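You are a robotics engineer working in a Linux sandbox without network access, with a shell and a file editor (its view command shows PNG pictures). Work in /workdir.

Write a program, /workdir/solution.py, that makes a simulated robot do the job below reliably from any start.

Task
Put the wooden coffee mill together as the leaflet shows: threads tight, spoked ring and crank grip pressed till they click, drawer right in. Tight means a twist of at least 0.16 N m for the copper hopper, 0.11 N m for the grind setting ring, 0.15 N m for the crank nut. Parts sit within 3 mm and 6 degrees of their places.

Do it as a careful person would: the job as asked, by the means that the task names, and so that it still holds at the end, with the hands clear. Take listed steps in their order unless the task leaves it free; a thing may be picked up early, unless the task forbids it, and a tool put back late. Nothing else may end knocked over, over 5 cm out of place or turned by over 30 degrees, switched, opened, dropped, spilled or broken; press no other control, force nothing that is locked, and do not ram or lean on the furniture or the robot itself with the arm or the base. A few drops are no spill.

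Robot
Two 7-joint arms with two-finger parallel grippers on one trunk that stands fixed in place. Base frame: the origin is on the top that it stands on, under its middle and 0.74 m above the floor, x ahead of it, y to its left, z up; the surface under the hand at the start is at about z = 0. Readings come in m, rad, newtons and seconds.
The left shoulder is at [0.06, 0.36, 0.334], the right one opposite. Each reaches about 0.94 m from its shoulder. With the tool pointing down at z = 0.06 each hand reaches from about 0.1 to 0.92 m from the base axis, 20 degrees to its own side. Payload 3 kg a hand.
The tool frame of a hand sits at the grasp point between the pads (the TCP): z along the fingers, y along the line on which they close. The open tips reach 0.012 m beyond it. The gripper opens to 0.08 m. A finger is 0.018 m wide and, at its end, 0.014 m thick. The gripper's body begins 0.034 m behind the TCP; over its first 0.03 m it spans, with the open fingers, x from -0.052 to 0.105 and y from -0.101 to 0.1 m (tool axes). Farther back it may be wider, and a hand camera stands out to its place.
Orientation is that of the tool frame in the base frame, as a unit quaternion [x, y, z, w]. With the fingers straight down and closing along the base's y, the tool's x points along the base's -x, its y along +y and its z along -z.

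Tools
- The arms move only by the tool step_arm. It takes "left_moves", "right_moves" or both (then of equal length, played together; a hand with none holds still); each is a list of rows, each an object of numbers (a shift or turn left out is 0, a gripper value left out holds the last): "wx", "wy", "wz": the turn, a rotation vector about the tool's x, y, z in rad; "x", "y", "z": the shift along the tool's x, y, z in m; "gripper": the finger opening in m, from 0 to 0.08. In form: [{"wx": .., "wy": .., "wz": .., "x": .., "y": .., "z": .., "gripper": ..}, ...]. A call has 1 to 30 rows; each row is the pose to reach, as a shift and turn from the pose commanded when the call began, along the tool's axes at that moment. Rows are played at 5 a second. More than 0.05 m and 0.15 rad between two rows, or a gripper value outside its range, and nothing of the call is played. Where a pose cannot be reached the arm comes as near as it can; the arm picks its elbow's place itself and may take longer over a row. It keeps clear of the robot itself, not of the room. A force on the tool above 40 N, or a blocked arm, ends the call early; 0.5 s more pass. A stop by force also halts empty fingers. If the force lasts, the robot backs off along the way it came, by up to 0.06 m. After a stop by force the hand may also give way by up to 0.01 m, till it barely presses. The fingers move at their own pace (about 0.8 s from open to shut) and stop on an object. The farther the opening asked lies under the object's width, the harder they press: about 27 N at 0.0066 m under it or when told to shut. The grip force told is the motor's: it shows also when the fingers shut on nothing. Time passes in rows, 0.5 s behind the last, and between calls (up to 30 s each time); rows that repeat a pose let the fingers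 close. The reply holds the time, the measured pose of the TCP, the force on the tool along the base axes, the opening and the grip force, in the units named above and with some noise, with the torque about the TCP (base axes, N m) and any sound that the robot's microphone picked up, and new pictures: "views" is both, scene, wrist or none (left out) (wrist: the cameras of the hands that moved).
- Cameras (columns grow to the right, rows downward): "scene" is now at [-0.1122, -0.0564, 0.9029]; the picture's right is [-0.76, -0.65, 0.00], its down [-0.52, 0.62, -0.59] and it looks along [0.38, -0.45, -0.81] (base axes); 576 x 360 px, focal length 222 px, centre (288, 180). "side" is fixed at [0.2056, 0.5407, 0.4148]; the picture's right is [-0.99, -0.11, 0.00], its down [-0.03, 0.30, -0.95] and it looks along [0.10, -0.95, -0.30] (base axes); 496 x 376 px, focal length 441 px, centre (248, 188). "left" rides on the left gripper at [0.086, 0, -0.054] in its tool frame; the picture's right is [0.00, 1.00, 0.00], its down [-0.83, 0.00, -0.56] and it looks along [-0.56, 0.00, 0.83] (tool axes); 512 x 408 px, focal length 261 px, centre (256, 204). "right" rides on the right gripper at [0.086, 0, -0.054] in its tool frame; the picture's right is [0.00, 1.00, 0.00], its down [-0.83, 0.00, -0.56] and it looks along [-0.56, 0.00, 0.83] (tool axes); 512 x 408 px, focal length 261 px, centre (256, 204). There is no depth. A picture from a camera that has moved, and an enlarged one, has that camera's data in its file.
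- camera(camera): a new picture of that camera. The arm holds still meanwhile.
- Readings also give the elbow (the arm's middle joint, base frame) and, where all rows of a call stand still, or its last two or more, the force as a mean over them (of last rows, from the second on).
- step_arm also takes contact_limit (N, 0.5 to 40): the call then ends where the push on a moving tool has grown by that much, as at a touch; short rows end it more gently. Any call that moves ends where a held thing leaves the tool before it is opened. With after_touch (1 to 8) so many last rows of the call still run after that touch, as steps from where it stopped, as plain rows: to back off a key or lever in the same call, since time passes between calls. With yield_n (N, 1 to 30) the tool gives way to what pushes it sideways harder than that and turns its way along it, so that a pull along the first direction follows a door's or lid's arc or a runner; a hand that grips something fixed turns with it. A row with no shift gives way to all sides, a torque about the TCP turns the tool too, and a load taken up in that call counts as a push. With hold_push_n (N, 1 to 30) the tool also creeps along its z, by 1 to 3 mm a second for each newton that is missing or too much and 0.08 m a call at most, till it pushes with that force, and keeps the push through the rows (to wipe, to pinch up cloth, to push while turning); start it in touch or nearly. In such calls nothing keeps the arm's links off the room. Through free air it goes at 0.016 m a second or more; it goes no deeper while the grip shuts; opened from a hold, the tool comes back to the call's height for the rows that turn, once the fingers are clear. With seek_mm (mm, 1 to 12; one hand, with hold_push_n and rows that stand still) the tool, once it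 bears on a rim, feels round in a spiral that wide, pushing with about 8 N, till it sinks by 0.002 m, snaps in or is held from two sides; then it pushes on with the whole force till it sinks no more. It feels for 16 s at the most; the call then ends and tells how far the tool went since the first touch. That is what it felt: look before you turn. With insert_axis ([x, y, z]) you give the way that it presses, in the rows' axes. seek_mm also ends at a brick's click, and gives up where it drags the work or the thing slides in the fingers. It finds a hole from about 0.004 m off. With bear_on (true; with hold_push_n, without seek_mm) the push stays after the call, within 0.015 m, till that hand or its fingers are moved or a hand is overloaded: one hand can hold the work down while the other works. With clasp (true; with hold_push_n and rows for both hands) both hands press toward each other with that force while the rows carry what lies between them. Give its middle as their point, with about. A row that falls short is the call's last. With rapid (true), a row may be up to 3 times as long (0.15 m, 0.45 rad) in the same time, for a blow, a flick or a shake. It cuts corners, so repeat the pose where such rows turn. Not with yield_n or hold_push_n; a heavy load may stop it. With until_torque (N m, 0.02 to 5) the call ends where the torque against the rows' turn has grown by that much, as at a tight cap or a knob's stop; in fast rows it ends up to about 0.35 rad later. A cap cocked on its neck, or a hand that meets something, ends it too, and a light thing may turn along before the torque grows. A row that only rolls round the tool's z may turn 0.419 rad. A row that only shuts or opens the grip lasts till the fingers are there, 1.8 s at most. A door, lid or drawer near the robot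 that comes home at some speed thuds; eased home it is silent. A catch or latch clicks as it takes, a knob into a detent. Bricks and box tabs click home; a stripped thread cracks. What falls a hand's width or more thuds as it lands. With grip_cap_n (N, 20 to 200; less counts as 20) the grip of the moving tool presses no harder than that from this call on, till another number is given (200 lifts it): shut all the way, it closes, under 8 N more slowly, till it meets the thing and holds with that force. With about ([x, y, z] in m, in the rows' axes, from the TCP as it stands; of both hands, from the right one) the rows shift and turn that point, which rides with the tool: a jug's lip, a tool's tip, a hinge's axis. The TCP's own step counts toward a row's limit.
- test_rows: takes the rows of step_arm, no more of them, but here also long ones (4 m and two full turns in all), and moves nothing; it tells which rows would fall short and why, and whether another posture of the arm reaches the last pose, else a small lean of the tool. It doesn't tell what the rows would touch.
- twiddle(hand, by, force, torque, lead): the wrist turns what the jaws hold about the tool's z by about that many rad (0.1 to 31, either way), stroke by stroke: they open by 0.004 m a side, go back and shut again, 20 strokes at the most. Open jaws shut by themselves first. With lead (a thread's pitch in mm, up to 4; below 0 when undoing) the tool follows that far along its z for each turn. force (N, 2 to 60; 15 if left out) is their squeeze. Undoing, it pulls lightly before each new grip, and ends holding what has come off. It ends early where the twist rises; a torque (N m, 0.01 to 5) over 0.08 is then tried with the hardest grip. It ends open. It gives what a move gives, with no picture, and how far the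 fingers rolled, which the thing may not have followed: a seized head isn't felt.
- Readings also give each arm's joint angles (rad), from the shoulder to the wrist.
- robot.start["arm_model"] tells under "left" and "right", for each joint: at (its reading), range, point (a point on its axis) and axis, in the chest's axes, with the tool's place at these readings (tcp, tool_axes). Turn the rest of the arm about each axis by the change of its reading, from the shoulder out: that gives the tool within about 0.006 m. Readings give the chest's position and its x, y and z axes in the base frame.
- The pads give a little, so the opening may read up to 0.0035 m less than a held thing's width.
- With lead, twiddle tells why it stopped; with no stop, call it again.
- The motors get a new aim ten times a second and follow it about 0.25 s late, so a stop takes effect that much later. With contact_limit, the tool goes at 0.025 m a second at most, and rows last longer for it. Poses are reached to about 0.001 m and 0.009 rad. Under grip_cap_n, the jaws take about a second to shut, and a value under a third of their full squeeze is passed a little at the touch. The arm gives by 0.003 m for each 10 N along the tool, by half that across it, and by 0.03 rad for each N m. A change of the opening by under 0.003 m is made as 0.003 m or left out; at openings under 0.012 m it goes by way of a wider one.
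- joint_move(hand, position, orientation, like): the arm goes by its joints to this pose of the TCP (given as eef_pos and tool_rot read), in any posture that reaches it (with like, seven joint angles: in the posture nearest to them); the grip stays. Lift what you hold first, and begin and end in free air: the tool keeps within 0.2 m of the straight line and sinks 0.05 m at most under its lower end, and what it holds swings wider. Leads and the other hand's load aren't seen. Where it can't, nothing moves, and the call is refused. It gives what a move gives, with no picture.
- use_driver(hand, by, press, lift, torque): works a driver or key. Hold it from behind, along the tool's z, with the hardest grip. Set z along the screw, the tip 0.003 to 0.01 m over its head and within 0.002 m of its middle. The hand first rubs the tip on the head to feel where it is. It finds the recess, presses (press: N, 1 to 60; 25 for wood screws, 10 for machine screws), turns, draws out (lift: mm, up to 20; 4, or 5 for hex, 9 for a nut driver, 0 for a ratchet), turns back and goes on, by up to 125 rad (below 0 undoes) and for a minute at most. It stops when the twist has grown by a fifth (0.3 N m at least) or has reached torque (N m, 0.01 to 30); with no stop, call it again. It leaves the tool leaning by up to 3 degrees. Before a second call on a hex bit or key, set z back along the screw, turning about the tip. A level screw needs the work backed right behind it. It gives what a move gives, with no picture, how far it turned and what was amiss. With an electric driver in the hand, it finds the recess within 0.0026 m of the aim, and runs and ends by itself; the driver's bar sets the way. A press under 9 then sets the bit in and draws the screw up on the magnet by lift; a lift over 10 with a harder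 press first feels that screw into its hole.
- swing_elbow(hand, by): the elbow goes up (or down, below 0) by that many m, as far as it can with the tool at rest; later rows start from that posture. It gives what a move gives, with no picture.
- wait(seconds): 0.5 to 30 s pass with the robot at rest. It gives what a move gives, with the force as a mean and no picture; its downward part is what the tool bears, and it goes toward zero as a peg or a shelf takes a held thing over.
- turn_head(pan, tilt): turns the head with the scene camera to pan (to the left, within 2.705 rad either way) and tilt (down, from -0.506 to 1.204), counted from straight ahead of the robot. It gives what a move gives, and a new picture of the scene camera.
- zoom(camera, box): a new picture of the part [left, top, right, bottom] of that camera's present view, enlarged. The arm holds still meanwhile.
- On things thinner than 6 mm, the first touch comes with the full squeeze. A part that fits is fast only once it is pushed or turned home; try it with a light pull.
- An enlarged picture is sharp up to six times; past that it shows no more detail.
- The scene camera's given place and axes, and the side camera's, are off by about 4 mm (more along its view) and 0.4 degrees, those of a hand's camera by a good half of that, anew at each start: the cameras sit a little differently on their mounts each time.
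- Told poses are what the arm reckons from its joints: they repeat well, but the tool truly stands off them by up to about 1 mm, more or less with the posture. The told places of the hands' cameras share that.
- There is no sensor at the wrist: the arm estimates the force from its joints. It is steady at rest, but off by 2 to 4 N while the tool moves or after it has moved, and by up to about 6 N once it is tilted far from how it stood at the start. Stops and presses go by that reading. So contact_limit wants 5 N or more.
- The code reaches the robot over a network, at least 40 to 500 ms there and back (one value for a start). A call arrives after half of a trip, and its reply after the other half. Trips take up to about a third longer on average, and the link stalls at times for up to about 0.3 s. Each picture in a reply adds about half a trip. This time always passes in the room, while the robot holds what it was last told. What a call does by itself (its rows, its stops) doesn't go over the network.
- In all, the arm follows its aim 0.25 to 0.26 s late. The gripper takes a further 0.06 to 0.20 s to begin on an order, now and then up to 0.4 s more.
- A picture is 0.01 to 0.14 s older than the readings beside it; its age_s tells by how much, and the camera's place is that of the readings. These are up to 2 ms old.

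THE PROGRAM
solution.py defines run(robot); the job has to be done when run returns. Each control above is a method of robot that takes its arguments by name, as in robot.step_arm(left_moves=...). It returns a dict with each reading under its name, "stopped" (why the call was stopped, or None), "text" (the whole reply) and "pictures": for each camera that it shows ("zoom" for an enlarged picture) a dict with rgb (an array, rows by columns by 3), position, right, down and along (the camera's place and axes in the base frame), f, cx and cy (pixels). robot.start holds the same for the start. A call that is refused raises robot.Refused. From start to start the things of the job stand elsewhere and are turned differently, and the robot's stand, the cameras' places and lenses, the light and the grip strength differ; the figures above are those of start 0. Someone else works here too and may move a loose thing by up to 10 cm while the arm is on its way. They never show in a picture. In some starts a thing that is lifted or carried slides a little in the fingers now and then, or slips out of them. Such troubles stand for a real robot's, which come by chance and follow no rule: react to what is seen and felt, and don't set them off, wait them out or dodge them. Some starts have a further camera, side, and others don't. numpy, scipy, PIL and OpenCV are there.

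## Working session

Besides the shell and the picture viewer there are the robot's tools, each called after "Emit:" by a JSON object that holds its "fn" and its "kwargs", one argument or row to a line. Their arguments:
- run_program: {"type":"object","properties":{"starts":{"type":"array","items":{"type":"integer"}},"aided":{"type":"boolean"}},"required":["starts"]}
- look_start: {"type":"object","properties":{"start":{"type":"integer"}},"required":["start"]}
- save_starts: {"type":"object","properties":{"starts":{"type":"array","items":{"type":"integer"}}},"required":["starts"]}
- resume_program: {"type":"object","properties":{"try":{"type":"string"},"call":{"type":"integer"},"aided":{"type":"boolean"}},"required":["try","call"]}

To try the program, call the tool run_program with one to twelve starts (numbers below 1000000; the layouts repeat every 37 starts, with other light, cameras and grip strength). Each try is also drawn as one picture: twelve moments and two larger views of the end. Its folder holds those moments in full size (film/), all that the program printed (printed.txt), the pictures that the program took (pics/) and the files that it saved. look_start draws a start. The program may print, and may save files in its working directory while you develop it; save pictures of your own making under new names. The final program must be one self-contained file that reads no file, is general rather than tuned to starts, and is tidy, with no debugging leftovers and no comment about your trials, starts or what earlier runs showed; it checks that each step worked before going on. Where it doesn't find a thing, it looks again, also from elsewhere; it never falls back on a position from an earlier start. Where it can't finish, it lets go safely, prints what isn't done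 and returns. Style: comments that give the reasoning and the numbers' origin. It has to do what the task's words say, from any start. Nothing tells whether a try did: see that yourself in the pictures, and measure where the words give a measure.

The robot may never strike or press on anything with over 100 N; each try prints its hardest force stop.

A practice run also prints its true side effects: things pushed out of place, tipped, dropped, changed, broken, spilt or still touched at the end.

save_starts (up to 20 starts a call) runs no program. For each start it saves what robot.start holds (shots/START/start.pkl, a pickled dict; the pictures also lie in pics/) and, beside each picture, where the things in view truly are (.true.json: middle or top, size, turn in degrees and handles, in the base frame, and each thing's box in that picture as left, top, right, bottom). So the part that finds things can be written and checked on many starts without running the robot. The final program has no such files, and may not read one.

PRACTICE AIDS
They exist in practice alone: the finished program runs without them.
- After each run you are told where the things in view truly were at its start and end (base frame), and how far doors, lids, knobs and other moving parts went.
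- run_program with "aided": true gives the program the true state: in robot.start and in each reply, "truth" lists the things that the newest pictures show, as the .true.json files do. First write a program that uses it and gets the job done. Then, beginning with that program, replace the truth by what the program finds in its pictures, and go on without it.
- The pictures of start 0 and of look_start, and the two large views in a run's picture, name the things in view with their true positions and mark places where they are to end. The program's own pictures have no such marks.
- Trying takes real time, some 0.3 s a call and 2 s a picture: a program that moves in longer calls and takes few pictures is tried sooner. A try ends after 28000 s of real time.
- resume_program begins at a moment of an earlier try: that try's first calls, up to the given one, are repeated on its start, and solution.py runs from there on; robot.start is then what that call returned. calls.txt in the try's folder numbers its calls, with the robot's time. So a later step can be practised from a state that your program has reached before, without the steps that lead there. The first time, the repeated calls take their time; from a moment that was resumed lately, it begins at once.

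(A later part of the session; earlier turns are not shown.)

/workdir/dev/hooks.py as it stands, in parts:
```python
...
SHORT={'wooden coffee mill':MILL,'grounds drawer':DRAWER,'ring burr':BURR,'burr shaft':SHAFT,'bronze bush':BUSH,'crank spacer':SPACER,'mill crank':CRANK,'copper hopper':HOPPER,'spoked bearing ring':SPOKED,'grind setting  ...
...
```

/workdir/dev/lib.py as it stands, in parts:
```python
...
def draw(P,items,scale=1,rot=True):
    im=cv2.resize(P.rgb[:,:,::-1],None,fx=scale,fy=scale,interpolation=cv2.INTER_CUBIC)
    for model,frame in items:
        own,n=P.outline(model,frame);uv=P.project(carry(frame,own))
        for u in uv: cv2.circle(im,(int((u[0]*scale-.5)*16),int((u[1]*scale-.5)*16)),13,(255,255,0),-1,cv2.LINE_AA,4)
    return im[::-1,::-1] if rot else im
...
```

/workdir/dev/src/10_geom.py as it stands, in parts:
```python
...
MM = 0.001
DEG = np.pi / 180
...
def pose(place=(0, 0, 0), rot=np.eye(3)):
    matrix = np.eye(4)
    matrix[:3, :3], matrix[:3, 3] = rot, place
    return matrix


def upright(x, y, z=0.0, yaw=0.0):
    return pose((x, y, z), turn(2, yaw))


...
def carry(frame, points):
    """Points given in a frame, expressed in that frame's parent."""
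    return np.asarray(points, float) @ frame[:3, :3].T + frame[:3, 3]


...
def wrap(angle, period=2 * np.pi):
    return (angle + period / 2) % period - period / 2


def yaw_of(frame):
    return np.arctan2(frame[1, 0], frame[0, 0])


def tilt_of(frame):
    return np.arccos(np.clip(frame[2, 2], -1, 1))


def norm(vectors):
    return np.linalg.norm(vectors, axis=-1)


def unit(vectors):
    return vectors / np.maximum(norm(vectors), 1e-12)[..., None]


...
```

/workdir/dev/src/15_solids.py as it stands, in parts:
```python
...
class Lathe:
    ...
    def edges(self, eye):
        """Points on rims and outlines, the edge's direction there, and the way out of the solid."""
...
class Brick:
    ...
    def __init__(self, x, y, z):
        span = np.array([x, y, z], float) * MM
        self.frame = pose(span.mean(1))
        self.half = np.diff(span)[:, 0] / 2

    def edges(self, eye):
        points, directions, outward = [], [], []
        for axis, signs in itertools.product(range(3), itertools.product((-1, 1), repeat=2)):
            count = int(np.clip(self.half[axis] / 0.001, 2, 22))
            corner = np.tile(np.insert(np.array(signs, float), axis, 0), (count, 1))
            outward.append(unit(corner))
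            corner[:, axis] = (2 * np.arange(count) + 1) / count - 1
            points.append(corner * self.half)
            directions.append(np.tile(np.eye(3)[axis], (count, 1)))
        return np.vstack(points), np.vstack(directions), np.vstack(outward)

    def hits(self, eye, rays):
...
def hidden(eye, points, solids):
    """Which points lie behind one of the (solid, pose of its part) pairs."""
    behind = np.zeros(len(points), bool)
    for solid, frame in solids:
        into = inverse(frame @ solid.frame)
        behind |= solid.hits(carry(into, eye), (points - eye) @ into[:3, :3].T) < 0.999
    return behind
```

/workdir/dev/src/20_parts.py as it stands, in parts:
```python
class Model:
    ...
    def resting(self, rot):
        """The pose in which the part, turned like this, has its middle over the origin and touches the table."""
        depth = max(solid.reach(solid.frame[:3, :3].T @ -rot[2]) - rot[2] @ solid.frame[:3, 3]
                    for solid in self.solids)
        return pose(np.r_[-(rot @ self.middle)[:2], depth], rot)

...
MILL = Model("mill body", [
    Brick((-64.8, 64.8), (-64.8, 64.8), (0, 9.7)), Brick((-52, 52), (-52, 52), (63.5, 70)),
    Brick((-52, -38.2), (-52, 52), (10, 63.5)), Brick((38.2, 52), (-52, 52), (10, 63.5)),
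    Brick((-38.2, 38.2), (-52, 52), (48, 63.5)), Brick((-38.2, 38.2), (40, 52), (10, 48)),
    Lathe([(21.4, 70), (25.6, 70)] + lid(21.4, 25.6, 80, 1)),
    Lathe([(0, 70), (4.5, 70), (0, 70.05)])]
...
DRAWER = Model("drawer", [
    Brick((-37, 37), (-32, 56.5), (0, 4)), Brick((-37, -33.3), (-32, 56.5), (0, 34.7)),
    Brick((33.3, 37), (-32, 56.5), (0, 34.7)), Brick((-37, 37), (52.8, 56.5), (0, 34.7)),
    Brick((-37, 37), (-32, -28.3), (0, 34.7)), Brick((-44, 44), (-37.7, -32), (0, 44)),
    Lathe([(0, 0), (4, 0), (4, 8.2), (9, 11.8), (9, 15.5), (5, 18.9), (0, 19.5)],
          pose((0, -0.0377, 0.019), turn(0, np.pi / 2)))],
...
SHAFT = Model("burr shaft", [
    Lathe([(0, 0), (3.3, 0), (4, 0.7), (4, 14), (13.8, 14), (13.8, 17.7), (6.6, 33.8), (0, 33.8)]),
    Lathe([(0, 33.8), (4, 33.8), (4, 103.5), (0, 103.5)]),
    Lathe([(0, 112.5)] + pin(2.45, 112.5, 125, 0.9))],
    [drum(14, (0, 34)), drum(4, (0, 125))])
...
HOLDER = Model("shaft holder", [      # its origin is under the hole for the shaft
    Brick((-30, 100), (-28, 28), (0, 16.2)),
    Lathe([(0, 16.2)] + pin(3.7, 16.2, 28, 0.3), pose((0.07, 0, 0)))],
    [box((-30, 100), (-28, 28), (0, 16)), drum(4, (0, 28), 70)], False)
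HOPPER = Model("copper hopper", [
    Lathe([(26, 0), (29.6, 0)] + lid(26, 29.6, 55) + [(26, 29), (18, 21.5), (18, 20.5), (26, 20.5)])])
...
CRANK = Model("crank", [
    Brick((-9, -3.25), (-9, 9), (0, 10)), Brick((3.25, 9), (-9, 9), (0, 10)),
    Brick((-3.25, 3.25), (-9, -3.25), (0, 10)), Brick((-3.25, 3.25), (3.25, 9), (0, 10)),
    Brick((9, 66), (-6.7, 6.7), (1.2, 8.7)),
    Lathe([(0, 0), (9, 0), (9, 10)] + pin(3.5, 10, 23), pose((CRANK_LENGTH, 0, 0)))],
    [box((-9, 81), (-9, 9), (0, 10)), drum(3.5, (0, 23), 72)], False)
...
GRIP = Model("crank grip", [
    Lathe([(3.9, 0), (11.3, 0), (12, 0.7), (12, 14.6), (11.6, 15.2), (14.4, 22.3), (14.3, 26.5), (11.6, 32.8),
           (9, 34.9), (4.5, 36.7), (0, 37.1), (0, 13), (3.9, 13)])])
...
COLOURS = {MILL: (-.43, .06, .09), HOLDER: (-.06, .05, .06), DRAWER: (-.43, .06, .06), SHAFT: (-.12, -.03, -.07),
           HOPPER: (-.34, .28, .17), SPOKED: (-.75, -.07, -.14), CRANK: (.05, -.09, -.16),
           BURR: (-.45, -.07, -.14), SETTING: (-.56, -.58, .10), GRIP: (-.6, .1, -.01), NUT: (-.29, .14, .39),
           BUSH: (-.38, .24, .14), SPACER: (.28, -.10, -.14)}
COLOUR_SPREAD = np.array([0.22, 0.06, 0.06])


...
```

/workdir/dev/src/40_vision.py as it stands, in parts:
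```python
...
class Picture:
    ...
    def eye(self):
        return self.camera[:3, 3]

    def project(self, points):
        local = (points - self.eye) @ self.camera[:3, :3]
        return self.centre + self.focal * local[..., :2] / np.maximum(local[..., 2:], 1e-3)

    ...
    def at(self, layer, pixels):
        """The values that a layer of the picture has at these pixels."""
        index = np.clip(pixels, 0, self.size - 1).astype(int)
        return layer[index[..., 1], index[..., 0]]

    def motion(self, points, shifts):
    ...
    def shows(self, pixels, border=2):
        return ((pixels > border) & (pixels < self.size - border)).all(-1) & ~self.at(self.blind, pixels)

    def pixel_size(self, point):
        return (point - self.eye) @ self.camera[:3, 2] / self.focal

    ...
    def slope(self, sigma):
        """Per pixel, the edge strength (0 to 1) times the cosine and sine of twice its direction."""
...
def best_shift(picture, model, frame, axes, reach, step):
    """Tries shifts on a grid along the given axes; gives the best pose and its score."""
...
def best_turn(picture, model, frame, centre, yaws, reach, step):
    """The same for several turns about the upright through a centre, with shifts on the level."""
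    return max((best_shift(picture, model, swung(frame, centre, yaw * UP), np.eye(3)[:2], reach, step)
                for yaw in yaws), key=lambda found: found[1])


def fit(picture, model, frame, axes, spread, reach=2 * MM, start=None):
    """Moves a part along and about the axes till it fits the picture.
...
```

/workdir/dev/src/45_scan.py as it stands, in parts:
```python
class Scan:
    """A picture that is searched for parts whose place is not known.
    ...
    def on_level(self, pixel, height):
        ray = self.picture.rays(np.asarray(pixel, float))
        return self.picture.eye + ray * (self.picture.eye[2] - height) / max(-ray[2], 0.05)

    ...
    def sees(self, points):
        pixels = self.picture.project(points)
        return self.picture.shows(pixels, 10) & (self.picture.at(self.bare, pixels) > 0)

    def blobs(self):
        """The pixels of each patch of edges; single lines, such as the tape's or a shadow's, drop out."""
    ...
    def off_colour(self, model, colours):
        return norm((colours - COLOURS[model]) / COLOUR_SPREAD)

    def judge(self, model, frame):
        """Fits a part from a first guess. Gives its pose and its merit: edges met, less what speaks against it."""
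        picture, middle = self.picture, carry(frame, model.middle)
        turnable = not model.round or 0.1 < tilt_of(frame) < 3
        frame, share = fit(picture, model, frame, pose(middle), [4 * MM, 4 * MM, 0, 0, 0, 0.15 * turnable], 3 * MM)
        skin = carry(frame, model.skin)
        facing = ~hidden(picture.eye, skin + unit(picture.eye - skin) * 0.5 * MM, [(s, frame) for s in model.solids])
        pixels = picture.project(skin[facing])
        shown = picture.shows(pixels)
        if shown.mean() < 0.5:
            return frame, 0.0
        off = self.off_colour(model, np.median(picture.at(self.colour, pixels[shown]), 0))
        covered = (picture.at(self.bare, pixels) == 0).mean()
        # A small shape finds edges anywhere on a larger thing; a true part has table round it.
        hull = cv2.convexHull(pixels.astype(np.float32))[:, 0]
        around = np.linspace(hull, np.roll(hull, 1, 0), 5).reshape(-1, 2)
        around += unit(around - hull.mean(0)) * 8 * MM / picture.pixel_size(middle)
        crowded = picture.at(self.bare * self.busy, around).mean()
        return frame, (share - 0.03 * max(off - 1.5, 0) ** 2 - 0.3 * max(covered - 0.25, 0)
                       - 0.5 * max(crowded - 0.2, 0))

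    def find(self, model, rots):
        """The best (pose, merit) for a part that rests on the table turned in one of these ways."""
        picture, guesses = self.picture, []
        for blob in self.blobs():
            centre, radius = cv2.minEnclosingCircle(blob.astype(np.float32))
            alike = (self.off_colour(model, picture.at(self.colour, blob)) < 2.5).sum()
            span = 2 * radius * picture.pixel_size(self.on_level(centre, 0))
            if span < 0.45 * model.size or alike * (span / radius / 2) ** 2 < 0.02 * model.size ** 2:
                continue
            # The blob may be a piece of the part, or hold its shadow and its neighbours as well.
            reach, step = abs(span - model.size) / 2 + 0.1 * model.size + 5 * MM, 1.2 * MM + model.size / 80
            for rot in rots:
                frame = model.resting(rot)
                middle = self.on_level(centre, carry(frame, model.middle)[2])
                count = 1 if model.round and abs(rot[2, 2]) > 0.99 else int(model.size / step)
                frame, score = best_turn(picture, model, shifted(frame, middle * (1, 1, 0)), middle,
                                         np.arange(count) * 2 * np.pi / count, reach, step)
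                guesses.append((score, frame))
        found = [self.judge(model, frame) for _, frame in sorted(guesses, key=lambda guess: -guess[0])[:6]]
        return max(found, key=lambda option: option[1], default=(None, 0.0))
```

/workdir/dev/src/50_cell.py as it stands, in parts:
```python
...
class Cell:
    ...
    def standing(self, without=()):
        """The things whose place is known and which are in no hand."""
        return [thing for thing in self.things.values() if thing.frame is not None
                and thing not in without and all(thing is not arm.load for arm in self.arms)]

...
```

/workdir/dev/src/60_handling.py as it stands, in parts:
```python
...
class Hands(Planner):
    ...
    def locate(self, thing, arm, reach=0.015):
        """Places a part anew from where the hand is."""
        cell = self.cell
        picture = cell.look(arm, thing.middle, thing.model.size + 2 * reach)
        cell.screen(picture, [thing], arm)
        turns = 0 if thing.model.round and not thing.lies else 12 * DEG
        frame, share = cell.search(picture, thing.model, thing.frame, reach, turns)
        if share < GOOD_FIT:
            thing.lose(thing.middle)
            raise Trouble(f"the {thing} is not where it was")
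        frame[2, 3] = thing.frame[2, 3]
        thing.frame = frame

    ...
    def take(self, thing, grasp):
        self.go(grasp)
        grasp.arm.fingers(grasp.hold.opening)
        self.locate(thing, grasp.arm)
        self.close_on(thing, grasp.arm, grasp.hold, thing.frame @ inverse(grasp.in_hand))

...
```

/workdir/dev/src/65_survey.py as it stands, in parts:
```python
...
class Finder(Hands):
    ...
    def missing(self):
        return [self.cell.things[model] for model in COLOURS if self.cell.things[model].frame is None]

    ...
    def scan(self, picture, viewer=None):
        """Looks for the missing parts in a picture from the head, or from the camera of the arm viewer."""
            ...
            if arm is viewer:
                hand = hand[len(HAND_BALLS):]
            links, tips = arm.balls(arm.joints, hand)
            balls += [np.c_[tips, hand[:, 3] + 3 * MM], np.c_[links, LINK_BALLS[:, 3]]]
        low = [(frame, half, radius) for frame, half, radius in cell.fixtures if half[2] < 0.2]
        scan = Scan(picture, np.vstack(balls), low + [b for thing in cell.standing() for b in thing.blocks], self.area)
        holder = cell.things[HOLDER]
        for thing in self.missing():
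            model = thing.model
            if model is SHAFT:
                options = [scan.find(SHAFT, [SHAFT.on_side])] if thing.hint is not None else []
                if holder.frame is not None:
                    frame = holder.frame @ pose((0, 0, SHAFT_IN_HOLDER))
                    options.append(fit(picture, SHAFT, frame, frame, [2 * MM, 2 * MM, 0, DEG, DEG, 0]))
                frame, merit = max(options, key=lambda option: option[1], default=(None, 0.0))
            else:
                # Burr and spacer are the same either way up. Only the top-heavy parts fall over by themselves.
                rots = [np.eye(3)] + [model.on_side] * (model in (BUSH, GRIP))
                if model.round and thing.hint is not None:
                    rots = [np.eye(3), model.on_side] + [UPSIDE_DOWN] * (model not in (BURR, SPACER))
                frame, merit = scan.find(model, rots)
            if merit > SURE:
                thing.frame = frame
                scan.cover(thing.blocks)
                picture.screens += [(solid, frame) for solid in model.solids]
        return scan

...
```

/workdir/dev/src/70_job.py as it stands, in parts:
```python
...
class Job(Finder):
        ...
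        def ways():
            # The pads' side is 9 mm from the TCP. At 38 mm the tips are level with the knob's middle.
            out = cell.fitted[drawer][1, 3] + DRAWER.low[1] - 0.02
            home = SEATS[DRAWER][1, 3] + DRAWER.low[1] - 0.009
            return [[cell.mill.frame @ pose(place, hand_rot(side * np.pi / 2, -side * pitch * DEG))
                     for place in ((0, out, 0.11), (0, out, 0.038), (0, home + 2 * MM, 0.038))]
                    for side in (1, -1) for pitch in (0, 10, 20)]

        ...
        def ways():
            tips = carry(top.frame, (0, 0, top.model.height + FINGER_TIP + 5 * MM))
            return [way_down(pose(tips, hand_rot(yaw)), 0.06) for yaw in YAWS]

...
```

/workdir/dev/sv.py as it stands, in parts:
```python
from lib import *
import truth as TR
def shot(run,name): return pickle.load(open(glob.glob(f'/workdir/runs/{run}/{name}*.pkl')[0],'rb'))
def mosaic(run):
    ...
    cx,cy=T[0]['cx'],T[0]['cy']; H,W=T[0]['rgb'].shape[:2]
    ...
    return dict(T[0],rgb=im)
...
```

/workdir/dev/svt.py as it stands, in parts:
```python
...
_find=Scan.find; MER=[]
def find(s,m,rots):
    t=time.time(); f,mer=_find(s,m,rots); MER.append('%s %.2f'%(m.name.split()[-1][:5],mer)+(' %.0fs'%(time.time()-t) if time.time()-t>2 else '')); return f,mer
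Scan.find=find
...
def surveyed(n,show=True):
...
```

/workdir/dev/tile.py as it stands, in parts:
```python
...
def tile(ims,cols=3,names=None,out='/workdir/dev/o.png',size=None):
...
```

```bash
cd /workdir/dev; cat > t.py <<'EOF'
from svt import *
import inspect,textwrap,lib
src=textwrap.dedent(open('src/45_scan.py').read().split('    def judge')[1].split('    def find')[0].join(['    def judge',''])).replace('    return frame, (share','    LOG.append((model,frame,share,off,covered,crowded))\n    return frame, (share')
LOG=[]; lib.LOG=LOG; exec(src,lib.__dict__); Scan.judge=lib.judge
for n in map(int,sys.argv[1:]):
    LOG.clear(); c,j,P,sc,T=surveyed(n,False); print('==',n)
    TT={SHORT.get(k):t for k,t in T.items()}
    for m in (MILL,HOLDER,DRAWER,CRANK,GRIP,HOPPER):
        rows=[]
        for mm,f,share,off_,cov,cr in LOG:
            if mm is m:
                t=TT[m]; d=norm((carry(f,m.middle)-t['centre'])[:2])*1e3; dy=wrap(yaw_of(f)-t['yaw']*DEG)/DEG
                rows.append('d%.0f y%.0f t%.0f: s%.2f o%.1f v%.2f c%.2f'%(d,dy,tilt_of(f)/DEG,share,off_,cov,cr))
        print('  %-6s'%m.name.split()[-1],' | '.join(rows[:4]))
EOF
(python3 t.py 23 24 > /tmp/a.txt &  python3 t.py 16 1 > /tmp/b.txt; wait); cat /tmp/a.txt /tmp/b.txt
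```

```text
== 23
  body   d5 y90 t0: s0.92 o1.2 v0.02 c0.17 | d145 y75 t0: s0.40 o1.8 v0.12 c0.10 | d350 y121 t0: s0.44 o1.5 v0.46 c0.03
  holder d6 y-0 t0: s0.94 o1.2 v0.00 c0.21 | d194 y97 t0: s0.66 o2.3 v0.28 c0.03 | d315 y110 t0: s0.55 o4.6 v0.59 c0.19 | d453 y-78 t0: s0.63 o3.0 v0.00 c0.13
  drawer d349 y-123 t0: s0.51 o4.6 v0.85 c0.01 | d458 y58 t0: s0.52 o1.5 v0.36 c0.10
  crank  d9 y-180 t0: s0.67 o0.6 v0.00 c0.40 | d200 y115 t0: s0.56 o2.6 v0.00 c0.58 | d147 y33 t0: s0.59 o5.3 v0.00 c0.46 | d170 y-96 t0: s0.47 o2.7 v0.00 c0.13
  grip   d115 y-79 t0: s0.83 o3.2 v0.00 c0.00 | d19 y-79 t0: s0.87 o1.1 v0.00 c0.22 | d128 y-79 t0: s0.63 o3.7 v0.00 c0.00 | d199 y-79 t0: s0.66 o4.9 v0.00 c0.13
  hopper d4 y101 t0: s0.90 o1.4 v0.08 c0.32 | d371 y101 t0: s0.32 o5.3 v0.00 c0.00
== 24
  body   d8 y90 t0: s0.80 o1.2 v0.00 c0.17 | d98 y-91 t0: s0.43 o2.5 v0.24 c0.47 | d300 y63 t0: s0.43 o1.4 v0.01 c0.06 | d196 y102 t0: s0.37 o3.2 v0.00 c0.26
  holder d10 y-4 t0: s0.73 o0.6 v0.00 c0.31 | d159 y91 t0: s0.58 o3.1 v0.00 c0.66 | d321 y-73 t0: s0.39 o2.3 v0.00 c0.08 | d446 y24 t0: s0.47 o3.0 v0.00 c0.25
  drawer d10 y3 t0: s0.67 o0.7 v0.00 c0.16 | d158 y11 t0: s0.37 o1.7 v0.05 c0.08 | d399 y94 t0: s0.31 o2.7 v0.00 c0.16
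  crank  d7 y180 t0: s0.69 o0.9 v0.00 c0.13 | d241 y171 t0: s0.53 o5.3 v0.00 c0.21 | d45 y88 t0: s0.73 o2.3 v0.00 c0.40 | d245 y105 t0: s0.53 o3.5 v0.56 c0.02
  grip   d7 y-98 t84: s0.95 o0.6 v0.00 c0.38 | d96 y67 t0: s0.85 o2.3 v0.00 c0.00 | d11 y67 t0: s0.87 o0.8 v0.00 c0.19 | d495 y-61 t84: s0.76 o0.9 v0.00 c0.38
  hopper d6 y-104 t0: s0.87 o1.8 v0.00 c0.40 | d242 y-104 t0: s0.33 o5.4 v0.00 c0.00
== 16
  body   d2 y-179 t0: s0.97 o1.4 v0.23 c0.21 | d110 y93 t0: s0.41 o2.2 v0.23 c0.31 | d286 y-154 t0: s0.34 o1.2 v0.02 c0.02
  holder d3 y0 t0: s0.95 o0.7 v0.00 c0.31 | d177 y138 t0: s0.66 o3.0 v0.00 c0.42 | d322 y-164 t0: s0.47 o3.0 v0.00 c0.02 | d296 y-73 t0: s0.49 o5.5 v0.00 c0.23
  drawer d3 y4 t0: s0.68 o0.8 v0.00 c0.21 | d362 y147 t0: s0.49 o2.2 v0.24 c0.35 | d224 y152 t0: s0.34 o2.8 v0.00 c0.10
  crank  d5 y-2 t0: s0.79 o1.1 v0.00 c0.12 | d272 y-97 t0: s0.65 o7.8 v0.00 c0.27 | d101 y6 t0: s0.50 o3.0 v0.00 c0.59
  grip   d525 y-46 t84: s0.73 o1.4 v0.00 c0.15 | d408 y-73 t0: s0.65 o2.8 v0.00 c0.09 | d227 y-73 t0: s0.64 o3.3 v0.03 c0.00 | d6 y94 t84: s0.75 o1.0 v0.00 c0.35
  hopper d1 y159 t0: s0.93 o1.6 v0.09 c0.29
== 1
  body   d6 y-90 t0: s0.91 o1.4 v0.00 c0.24 | d84 y89 t0: s0.44 o2.3 v0.00 c0.59 | d196 y-5 t0: s0.33 o1.7 v0.00 c0.00 | d341 y47 t0: s0.33 o1.7 v0.47 c0.00
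  holder d5 y5 t0: s0.71 o0.7 v0.00 c0.20 | d221 y119 t0: s0.56 o3.9 v0.12 c0.09 | d436 y179 t0: s0.52 o2.8 v0.00 c0.21 | d267 y-99 t0: s0.45 o2.2 v0.00 c0.01
  drawer d6 y-0 t0: s0.81 o1.3 v0.40 c0.04 | d598 y115 t0: s0.49 o2.3 v0.22 c0.07 | d306 y-171 t0: s0.37 o2.8 v0.01 c0.36 | d216 y101 t0: s0.41 o1.6 v0.12 c0.26
  crank  d3 y-3 t0: s0.77 o0.8 v0.00 c0.08 | d204 y-168 t0: s0.46 o2.1 v0.00 c0.30
  grip   d104 y-40 t0: s0.87 o3.8 v0.00 c0.00 | d130 y-40 t0: s0.67 o3.7 v0.00 c0.05 | d6 y-111 t84: s0.74 o1.0 v0.00 c0.06 | d406 y40 t84: s0.72 o1.0 v0.87 c0.05
  hopper d4 y-11 t0: s0.93 o1.6 v0.00 c0.27 | d105 y-11 t0: s0.22 o5.5 v0.00 c0.00
```

```bash
cd /workdir; python3 - <<'EOF'
p='dev/src/45_scan.py'; s=open(p).read()
a=s.index('    def judge(self')
s=s[:a]+'''    def against(self, model, frame):
        """What speaks against a part being there, apart from its edges."""
        picture, skin = self.picture, carry(frame, model.skin)
        facing = ~hidden(picture.eye, skin + unit(picture.eye - skin) * 0.5 * MM, [(s, frame) for s in model.solids])
        pixels = picture.project(skin[facing])
        shown = picture.shows(pixels)
        if shown.mean() < 0.5:
            return 1.0
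        off = self.off_colour(model, np.median(picture.at(self.colour, pixels[shown]), 0))
        covered = (picture.at(self.bare, pixels) == 0).mean()
        # A small shape finds edges anywhere on a larger thing; a true part has table round it.
        hull = cv2.convexHull(pixels.astype(np.float32))[:, 0]
        around = np.linspace(hull, np.roll(hull, 1, 0), 5).reshape(-1, 2)
        around += unit(around - hull.mean(0)) * 6 * MM / picture.pixel_size(skin.mean(0))
        crowded = (picture.at(self.bare, around) * (norm(picture.at(picture.slope(1), around)) > 0.88)).mean()
        return 0.04 * max(off - 1.5, 0) ** 2 + 0.3 * max(covered - 0.25, 0) + 0.7 * max(crowded - 0.08, 0)

    def find(self, model, rots):
        """The best (pose, merit) for a part that rests on the table turned in one of these ways."""
        picture, step, guesses = self.picture, 1.2 * MM + model.size / 70, []
        yaw_step = min(4 * step / model.size, 20 * DEG)
        for blob, rot in itertools.product(self.blobs(), rots):
            centre, radius = cv2.minEnclosingCircle(blob.astype(np.float32))
            alike = (self.off_colour(model, picture.at(self.colour, blob)) < 2).sum()
            grain = picture.pixel_size(self.on_level(centre, 0))
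            if 2 * radius * grain < 0.5 * model.size or alike * grain ** 2 < 0.02 * model.size ** 2:
                continue
            # The blob may be a piece of the part, or hold its shadow and its neighbours as well.
            reach = abs(radius * grain - 0.45 * model.size) + 0.05 * model.size + 5 * MM
            middle = self.on_level(centre, carry(model.resting(rot), model.middle)[2])
            yaws = [0] if model.round and abs(rot[2, 2]) > 0.99 else np.arange(0, 2 * np.pi, yaw_step)
            tries = [best_shift(picture, model, upright(*middle[:2], 0, yaw) @ model.resting(rot),
                                np.eye(3)[:2], reach, step) for yaw in yaws]
            guesses += [(score - self.against(model, frame), frame, len(yaws) > 1)
                        for frame, score in sorted(tries, key=lambda found: -found[1])[:4]]
        found = []
        for _, frame, turns in sorted(guesses, key=lambda guess: -guess[0])[:7]:
            yaws = np.linspace(-0.6, 0.6, 7) * yaw_step if turns else [0]
            frame, _ = best_turn(picture, model, frame, carry(frame, model.middle), yaws, 1.5 * step, step / 3)
            frame, share = fit(picture, model, frame, pose(carry(frame, model.middle)),
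                               [3 * MM, 3 * MM, 0, 0, 0, 0.1 * turns])
            # Seen from above, a fallen part still fits its standing shape, but not the other way round.
            found.append((frame, share - self.against(model, frame) + 0.05 * (abs(frame[2, 2]) < 0.5)))
        return max(found, key=lambda option: option[1], default=(None, 0.0))
'''
open(p,'w').write(s)
EOF
cd dev; sed -i 's/^        for f in sorted(glob.glob(f.\/workdir\/runs\/033_start{n}\/hand\*.pkl.)):/        for f in []:/' svt.py; pkill -f feas.py; (python3 svt.py 23 24 0 26 > /tmp/a.txt &  python3 svt.py 16 1 36 20 22 > /tmp/b.txt; wait); cat /tmp/a.txt /tmp/b.txt;  grep RESULT /tmp/feas/all2.txt | tail -4
```

```text
23 71s body 0.91 18s holde 0.92 9s drawe 0.44 9s hoppe 0.90 ring 0.91 crank 0.74 8s burr 0.93 ring 0.00 grip 0.78 13s nut 0.87 bush 0.87 5s space 0.89
    shift [-2.2  4.8] ['MISSING drawer [ 0.25 -0.48]', 'MISSING grind setting ring [ 0.28 -0.04]', 'OFF crank grip [  62.8 -494.7] yaw 0 tilt 84/83']
24 70s body 0.85 17s holde 0.93 8s drawe 0.73 10s hoppe 0.81 4s ring 0.87 3s crank 0.89 15s burr 0.90 ring 0.86 grip 0.90 5s nut 0.91 bush 0.86 3s space 0.88
    shift [-0.6  7.2] ['OFF crank grip [-9.9 -3.5] yaw 0 tilt 0/84']
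0 56s body 0.88 12s holde 0.90 8s drawe 0.49 11s hoppe 0.88 ring 0.87 crank 0.76 7s burr 0.90 ring 0.78 grip 0.89 9s nut 0.81 bush 0.95 2s space 0.91
    shift [-0.9 -2.2] ['MISSING drawer [ 0.18 -0.48]']
26 100s body 0.39 14s holde 0.92 9s drawe 0.80 8s hoppe 0.91 4s ring 0.91 3s crank 0.67 13s burr 0.92 3s ring 0.89 grip 0.96 15s nut 0.90 2s bush 0.93 25s space 0.84 2s
    shift [-0.3 -3.4] ['MISSING mill body [ 0.36 -0.11]', 'MISSING crank [0.08 0.08]']
16 123s body 0.42 15s holde 0.95 10s drawe 0.81 9s hoppe 0.92 5s ring 0.87 crank 0.83 15s burr 0.90 3s ring 0.86 grip 0.66 23s nut 0.80 2s bush 0.92 30s space 0.85 4s
    shift [-1.2 -1.9] ['MISSING mill body [ 0.44 -0.12]', 'MISSING crank grip [0.28 0.16]']
1 66s body 0.93 20s holde 0.91 9s drawe 0.73 11s hoppe 0.92 3s ring 0.85 2s crank 0.86 8s burr 0.79 ring 0.85 grip 0.87 5s nut 0.90 bush 0.91 2s space 0.86
    shift [2.2 3.8] ['OFF drawer [ 3.7 -3.7] yaw -0 tilt 0/0', 'OFF crank grip [-5.4 -2. ] yaw 0 tilt 84/84']
36 122s body 0.47 22s holde 0.85 12s drawe 0.78 15s hoppe 0.86 ring 0.92 crank 0.87 14s burr 0.84 2s ring 0.00 grip 0.91 25s nut 0.86 bush 0.91 21s space 0.87 4s
    shift [-1.9  0.9] ['MISSING mill body [ 0.36 -0.13]', 'MISSING grind setting ring [ 0.32 -0.01]']
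20 114s body 0.58 14s holde 0.88 11s drawe 0.60 12s hoppe 0.89 5s ring 0.89 crank 0.78 9s burr 0.84 3s ring 0.79 grip 0.89 21s nut 0.91 bush 0.89 29s space 0.87 4s
    shift [4.7 2.5] ['MISSING mill body [ 0.4  -0.22]', 'MISSING drawer [ 0.23 -0.49]', 'OFF crank grip [ 119.8 -153. ] yaw 0 tilt 84/84']
22 51s body 0.88 17s holde 0.93 7s drawe 0.86 4s hoppe 0.89 5s ring 0.88 crank 0.64 4s burr 0.87 ring 0.82 grip 1.00 6s nut 0.86 bush 0.94 2s space 0.88
    shift [ 3.  -8.3] ['MISSING crank [ 0.18 -0.04]']
RESULT 33 ok 50s 287 calls
RESULT 34 ok 44s 295 calls
RESULT 35 ok 98s 340 calls
RESULT 36 ok 80s 327 calls
```

```bash
cd /workdir; python3 - <<'EOF'
p='dev/src/45_scan.py'; s=open(p).read()
s=s.replace('''        return norm((colours - COLOURS[model]) / COLOUR_SPREAD)
''','''        """In standard deviations; shade and highlights make a strong colour vary more."""
        return norm((colours - COLOURS[model]) / ((0.2, 0.055, 0.055) + 0.15 * np.abs(COLOURS[model])
                                                   + (0.15 * (model is CRANK), 0, 0)))
''')
s=s.replace('''    def find(self, model, rots):
        """The best (pose, merit) for a part that rests on the table turned in one of these ways."""
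''','''    def find(self, model, rots, largest):
        """The best (pose, merit) for a part that rests turned in one of these ways, in blobs up to a size."""
''').replace('''picture.at(self.colour, blob)) < 2).sum()''','''picture.at(self.colour, blob)) < 2.5).sum()''').replace('''            if 2 * radius * grain < 0.5 * model.size or alike * grain ** 2 < 0.02 * model.size ** 2:''','''            if not 0.5 * model.size < 2 * radius * grain < largest or alike * grain ** 2 < 0.015 * model.size ** 2:''').replace("+ 0.05 * (abs(frame[2, 2]) < 0.5)","+ 0.1 * (abs(frame[2, 2]) < 0.5)").replace("0.7 * max(crowded - 0.08, 0)","0.5 * max(crowded - 0.12, 0)")
open(p,'w').write(s)
p='dev/src/20_parts.py'; s=open(p).read()
s=s.replace("COLOUR_SPREAD = np.array([0.22, 0.06, 0.06])\n","")
open(p,'w').write(s)
p='dev/src/65_survey.py'; s=open(p).read()
s=s.replace('''            model = thing.model
            if model is SHAFT:
                options = [scan.find(SHAFT, [SHAFT.on_side])]''','''            # While one of the large things is not found, a large blob may be a piece of it.
            model = thing.model
            largest = model.size + 0.03 if model.size < 0.1 < self.missing()[0].model.size else 1
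            if model is SHAFT:
                options = [scan.find(SHAFT, [SHAFT.on_side], largest)]''').replace("scan.find(model, rots)","scan.find(model, rots, largest)")
open(p,'w').write(s)
p='dev/svt.py'; s=open(p).read()
s=s.replace("def find(s,m,rots):","def find(s,m,*a):").replace("_find(s,m,rots)","_find(s,m,*a)")
open(p,'w').write(s)
EOF
cd dev;  (python3 svt.py 23 24 0 26 > /tmp/a.txt &  python3 svt.py 16 1 36 20 22 > /tmp/b.txt; wait); cat /tmp/a.txt /tmp/b.txt
```

```text
23 83s body 0.94 18s holde 0.94 12s drawe 0.50 13s hoppe 0.91 ring 0.91 crank 0.81 20s burr 0.93 ring 0.90 grip 0.78 8s nut 0.92 bush 0.89 3s space 0.89
    shift [-2.5  5.2] ['MISSING drawer [ 0.25 -0.48]']
24 107s body 0.90 25s holde 0.94 13s drawe 0.73 21s hoppe 0.86 3s ring 0.87 3s crank 0.89 25s burr 0.92 ring 0.90 grip 0.95 6s nut 0.95 bush 0.90 3s space 0.88
    shift [-0.6  7.2] []
0 91s body 0.91 16s holde 0.93 14s drawe 0.49 19s hoppe 0.88 ring 0.88 crank 0.80 24s burr 0.60 ring 0.84 grip 0.99 9s nut 0.86 bush 1.00 3s space 0.91
    shift [-1.  -2.2] ['MISSING drawer [ 0.18 -0.48]', 'MISSING ring burr [ 0.53 -0.63]']
26 69s body 0.85 18s holde 0.95 8s drawe 0.80 9s hoppe 0.93 3s ring 0.91 3s crank 0.80 16s burr 0.93 ring 0.93 grip 1.04 6s nut 0.94 bush 0.93 3s space 0.84
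    shift [-0.2 -3.4] []
16 84s body 0.43 19s holde 0.95 11s drawe 0.83 14s hoppe 0.92 4s ring 0.87 crank 0.86 15s burr 0.90 ring 0.90 grip 0.77 7s nut 0.85 bush 0.97 3s space 0.85
    shift [-1.3 -1.8] ['MISSING mill body [ 0.44 -0.12]', 'OFF crank grip [-5.5  0.4] yaw 0 tilt 84/84']
1 95s body 0.93 21s holde 0.94 14s drawe 0.73 20s hoppe 0.92 3s ring 0.85 4s crank 0.87 17s burr 0.83 ring 0.93 grip 0.92 8s nut 0.94 bush 0.91 3s space 0.86
    shift [2.2 3.8] ['OFF drawer [ 3.7 -3.7] yaw -0 tilt 0/0', 'OFF crank grip [-5.4 -2. ] yaw 0 tilt 84/84']
36 122s body 0.82 25s holde 0.90 14s drawe 0.78 18s hoppe 0.92 ring 0.92 crank 0.88 17s burr 0.90 ring 0.87 grip 0.96 20s nut 0.91 bush 0.94 21s space 0.87
    shift [-1.9  0.9] []
20 85s body 0.69 18s holde 0.91 12s drawe 0.44 13s hoppe 0.90 3s ring 0.89 3s crank 0.80 20s burr 0.84 ring 0.88 grip 0.99 10s nut 0.95 bush 0.90 3s space 0.87
    shift [4.3 2.6] ['MISSING drawer [ 0.23 -0.49]']
22 62s body 0.91 12s holde 0.93 13s drawe 0.86 10s hoppe 0.89 4s ring 0.88 crank 0.76 10s burr 0.87 ring 0.87 grip 1.05 4s nut 0.91 bush 0.94 2s space 0.88
    shift [ 2.8 -8.3] []
```

```bash
cd /workdir/dev; cat > t.py <<'EOF'
from svt import *
import cProfile,pstats
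pr=cProfile.Profile(); pr.enable()
c,j,P,sc,T=surveyed(16)
pr.disable(); pstats.Stats(pr).sort_stats('cumtime').print_stats(16)
ims=[]
for n in (16,0):
    if n==0: c,j,P,sc,T=surveyed(n)
    im=draw(P,[(t.model,t.frame) for t in c.standing()],1,False).copy(); im[sc.bare==0]//=2
    for b in sc.blobs(): im[b[:,1],b[:,0],2]=255
    ims.append(cv2.resize(im[300:1100,300:1500],(900,600),interpolation=cv2.INTER_AREA))
tile(ims,2,out='/workdir/dev/o.png')
EOF
python3 t.py | grep -v "^$" | cut -c1-150
```

```text
16 79s body 0.43 18s holde 0.95 10s drawe 0.83 18s hoppe 0.92 3s ring 0.87 crank 0.86 13s burr 0.90 ring 0.90 grip 0.77 6s nut 0.85 bush 0.97 3s space
    shift [-1.3 -1.8] ['MISSING mill body [ 0.44 -0.12]', 'OFF crank grip [-5.5  0.4] yaw 0 tilt 84/84']
         9798637 function calls (9795213 primitive calls) in 82.949 seconds
   Ordered by: cumulative time
   List reduced from 438 to 16 due to restriction <16>
   ncalls  tottime  percall  cumtime  percall filename:lineno(function)
        1    0.003    0.003   82.949   82.949 /workdir/dev/svt.py:27(surveyed)
        1    0.001    0.001   79.175   79.175 /workdir/dev/src/65_survey.py:98(scan)
       12    0.001    0.000   76.348    6.362 /workdir/dev/svt.py:22(find)
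       12    0.102    0.009   76.347    6.362 /workdir/dev/src/45_scan.py:75(find)
     1819    2.626    0.001   63.376    0.035 /workdir/dev/src/40_vision.py:152(best_shift)
     2067    0.804    0.000   36.925    0.018 /workdir/dev/src/40_vision.py:63(outline)
     2255    1.263    0.001   16.731    0.007 /workdir/dev/src/15_solids.py:117(hidden)
     1819    1.592    0.001   15.295    0.008 /workdir/dev/src/40_vision.py:95(agreement)
     6319    2.580    0.000   14.313    0.002 /workdir/dev/src/15_solids.py:74(edges)
29530/26134    0.034    0.000   11.163    0.000 {built-in method builtins.max}
    13088    8.907    0.001   11.124    0.001 /workdir/dev/src/15_solids.py:42(hits)
       61    0.001    0.000   10.845    0.178 /workdir/dev/src/40_vision.py:167(best_turn)
      378    0.009    0.000   10.842    0.029 /workdir/dev/src/40_vision.py:169(<genexpr>)
     6843    5.202    0.001    8.851    0.001 /workdir/dev/src/40_vision.py:32(at)
   223395    8.699    0.000    8.699    0.000 {method 'reduce' of 'numpy.ufunc' objects}
     2008    2.190    0.001    8.449    0.004 /workdir/dev/src/40_vision.py:53(slope)
0 77s body 0.91 11s holde 0.93 12s drawe 0.49 17s hoppe 0.88 ring 0.88 crank 0.80 20s burr 0.60 ring 0.84 grip 0.99 8s nut 0.86 bush 1.00 2s space 0.9
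    shift [-1.  -2.2] ['MISSING drawer [ 0.18 -0.48]', 'MISSING ring burr [ 0.53 -0.63]']
```

View /workdir/dev/o.png

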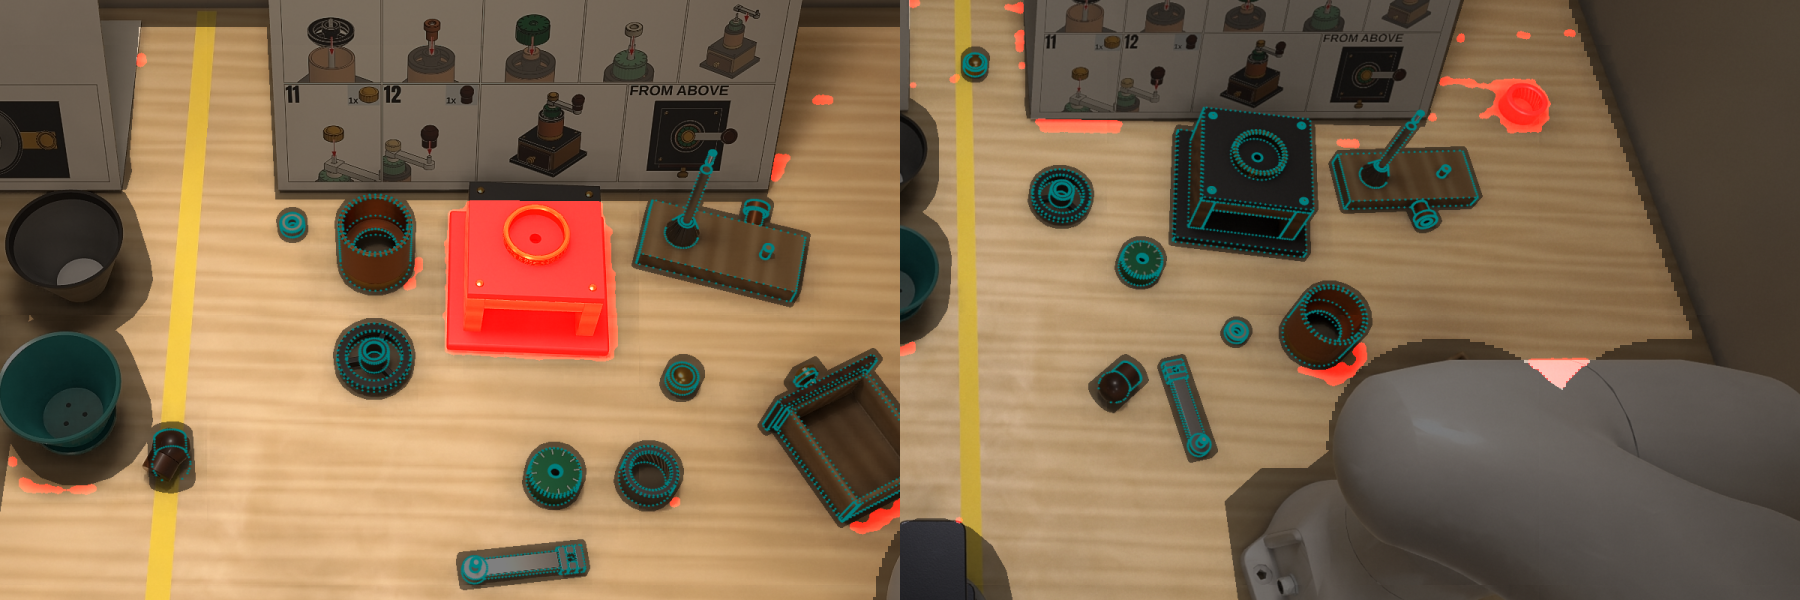

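```bash
cd /workdir; python3 - <<'EOF'
p='dev/src/15_solids.py'; s=open(p).read()
s=s.replace('''        self.half = np.diff(span)[:, 0] / 2

    def edges(self, eye):
        points, directions''','''        self.half = np.diff(span)[:, 0] / 2
        points, directions''').replace('''        return np.vstack(points), np.vstack(directions), np.vstack(outward)
''','''        self.lines = np.vstack(points), np.vstack(directions), np.vstack(outward)

    def edges(self, eye):
        return self.lines
''')
open(p,'w').write(s)
p='dev/src/45_scan.py'; s=open(p).read()
s=s.replace("1.2 * MM + model.size / 70","1.1 * MM + model.size / 55").replace("+ 0.05 * model.size + 5 * MM","+ 0.15 * model.size + 2 * MM")
s=s.replace('''        pixels = self.picture.project(points)
        return self.picture.shows(pixels, 10) & (self.picture.at(self.bare, pixels) > 0)
''','''        """Which of these points on the table are seen to be empty."""
        pixels, empty = self.picture.project(points), self.bare > 0
        for blob in self.blobs():
            empty[blob[:, 1], blob[:, 0]] = False
        return self.picture.shows(pixels, 10) & self.picture.at(empty, pixels)
''')
s=s.replace('''            yaws = [0] if model.round and abs(rot[2, 2]) > 0.99 else np.arange(0, 2 * np.pi, yaw_step)
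''','''            circle = np.pi / 2 if model is MILL else 2 * np.pi
            yaws = [0] if model.round and abs(rot[2, 2]) > 0.99 else np.arange(0, circle, yaw_step)
''')
open(p,'w').write(s)
p='dev/src/40_vision.py'; s=open(p).read()
s=s.replace('''        index = np.clip(pixels, 0, self.size - 1).astype(int)
        return layer[index[..., 1], index[..., 0]]
''','''        columns, rows = (pixels[..., k].clip(0, self.size[k] - 1).astype(int) for k in (0, 1))
        return layer.reshape(-1, *layer.shape[2:]).take(rows * self.size[0] + columns, 0)
''').replace('''        return ((pixels > border) & (pixels < self.size - border)).all(-1) & ~self.at(self.blind, pixels)
''','''        inside = abs(pixels - self.size / 2) < self.size / 2 - border
        return inside[..., 0] & inside[..., 1] & ~self.at(self.blind, pixels)
''')
open(p,'w').write(s)
p='dev/src/60_handling.py'; s=open(p).read()
s=s.replace("turns = 0 if thing.model.round and not thing.lies else 12 * DEG","turns = 40 * DEG if thing.lies else 0 if thing.model.round else 12 * DEG")
open(p,'w').write(s)
EOF
cd dev;  (python3 svt.py 23 24 0 26 > /tmp/a.txt &  python3 svt.py 16 1 36 20 22 > /tmp/b.txt; wait); cat /tmp/a.txt /tmp/b.txt
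```

```text
23 59s body 0.93 7s holde 0.95 9s drawe 0.53 8s hoppe 0.91 3s ring 0.91 crank 0.80 13s burr 0.93 ring 0.90 grip 0.77 8s nut 0.92 bush 0.90 4s space 0.90
    shift [-2.5  5.2] ['MISSING drawer [ 0.25 -0.48]', 'OFF bronze bush [-0.9 -4.2] yaw 0 tilt 79/0', 'OFF crank grip [-12.3   6.1] yaw 0 tilt 0/83']
24 75s body 0.89 10s holde 0.95 11s drawe 0.88 14s hoppe 0.88 3s ring 0.87 3s crank 0.93 16s burr 0.94 ring 0.90 grip 0.95 7s nut 0.94 bush 0.88 3s space 0.90
    shift [-0.6  7.2] []
0 68s body 0.91 7s holde 0.92 13s drawe 0.47 15s hoppe 0.89 ring 0.87 crank 0.80 15s burr 0.60 ring 0.85 grip 1.01 7s nut 0.85 bush 0.99 2s space 0.90
    shift [-1.  -2.2] ['MISSING drawer [ 0.18 -0.48]', 'MISSING ring burr [ 0.53 -0.63]']
26 39s body 0.78 7s holde 0.94 5s drawe 0.79 7s hoppe 0.88 3s ring 0.90 crank 0.85 7s burr 0.92 ring 0.93 grip 1.03 4s nut 0.94 bush 0.94 3s space 0.83
    shift [-0.3 -3.4] []
16 68s body 0.97 10s holde 0.95 11s drawe 0.80 10s hoppe 0.93 3s ring 0.87 crank 0.86 13s burr 0.89 ring 0.92 grip 0.86 9s nut 0.45 bush 0.97 4s space 0.84
    shift [-1.1 -1.8] ['MISSING crank nut [ 0.34 -0.24]', 'OFF crank grip [  52.4 -395.3] yaw 0 tilt 84/84']
1 65s body 0.90 9s holde 0.92 11s drawe 0.75 13s hoppe 0.92 4s ring 0.86 crank 0.87 11s burr 0.83 ring 0.90 grip 0.90 7s nut 0.93 bush 0.92 3s space 0.87
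    shift [2.2 3.9] ['OFF drawer [ 3.7 -3.8] yaw -0 tilt 0/0', 'OFF crank grip [-6.2  0. ] yaw 0 tilt 84/84']
36 73s body 0.44 8s holde 0.91 13s drawe 0.79 15s hoppe 0.92 ring 0.91 3s crank 0.88 13s burr 0.88 ring 0.85 grip 0.91 10s nut 0.91 bush 0.93 6s space 0.90
    shift [-1.9  0.9] ['MISSING mill body [ 0.36 -0.13]']
20 54s body 0.66 7s holde 0.91 9s drawe 0.51 9s hoppe 0.91 3s ring 0.89 crank 0.79 12s burr 0.85 ring 0.90 grip 1.00 6s nut 0.95 bush 0.90 2s space 0.88
    shift [4.7 2.6] ['MISSING mill body [ 0.4  -0.22]', 'MISSING drawer [ 0.23 -0.49]']
22 47s body 0.89 8s holde 0.93 10s drawe 0.86 8s hoppe 0.88 2s ring 0.87 crank 0.76 7s burr 0.88 ring 0.85 grip 1.06 3s nut 0.91 bush 0.93 2s space 0.86
    shift [ 2.8 -8.3] []
```

```bash
cd /workdir/dev; cat > t.py <<'EOF'
from svt import *
Scan.find=lambda *a:(None,0)
ims=[]
for n in (16,24,36,0):
    c,j,P,sc,T=surveyed(n,False)
    L=np.log(cv2.GaussianBlur(P.rgb.astype(np.float32),(0,0),1.0)+2); L-=np.median(L[sc.bare>0][::7],0)
    b,rg,gb=L.mean(2),L[...,0]-L[...,1],L[...,1]-L[...,2]
    v=np.dstack([np.clip(128-gb*500,0,255),np.clip(128+b*100,0,255),np.clip(128+rg*700,0,255)]).astype(np.uint8)
    u=P.project(np.array([[.6,c.tape+.06,0],[.1,c.wall+.1,0]])).astype(int)
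    ims.append(cv2.resize(v[u[0,1]:u[1,1],u[0,0]-60:u[1,0]],(900,520),interpolation=cv2.INTER_AREA))
tile(ims,2,out='/workdir/dev/o.png')
EOF
python3 t.py
```

```text
(no output)
```

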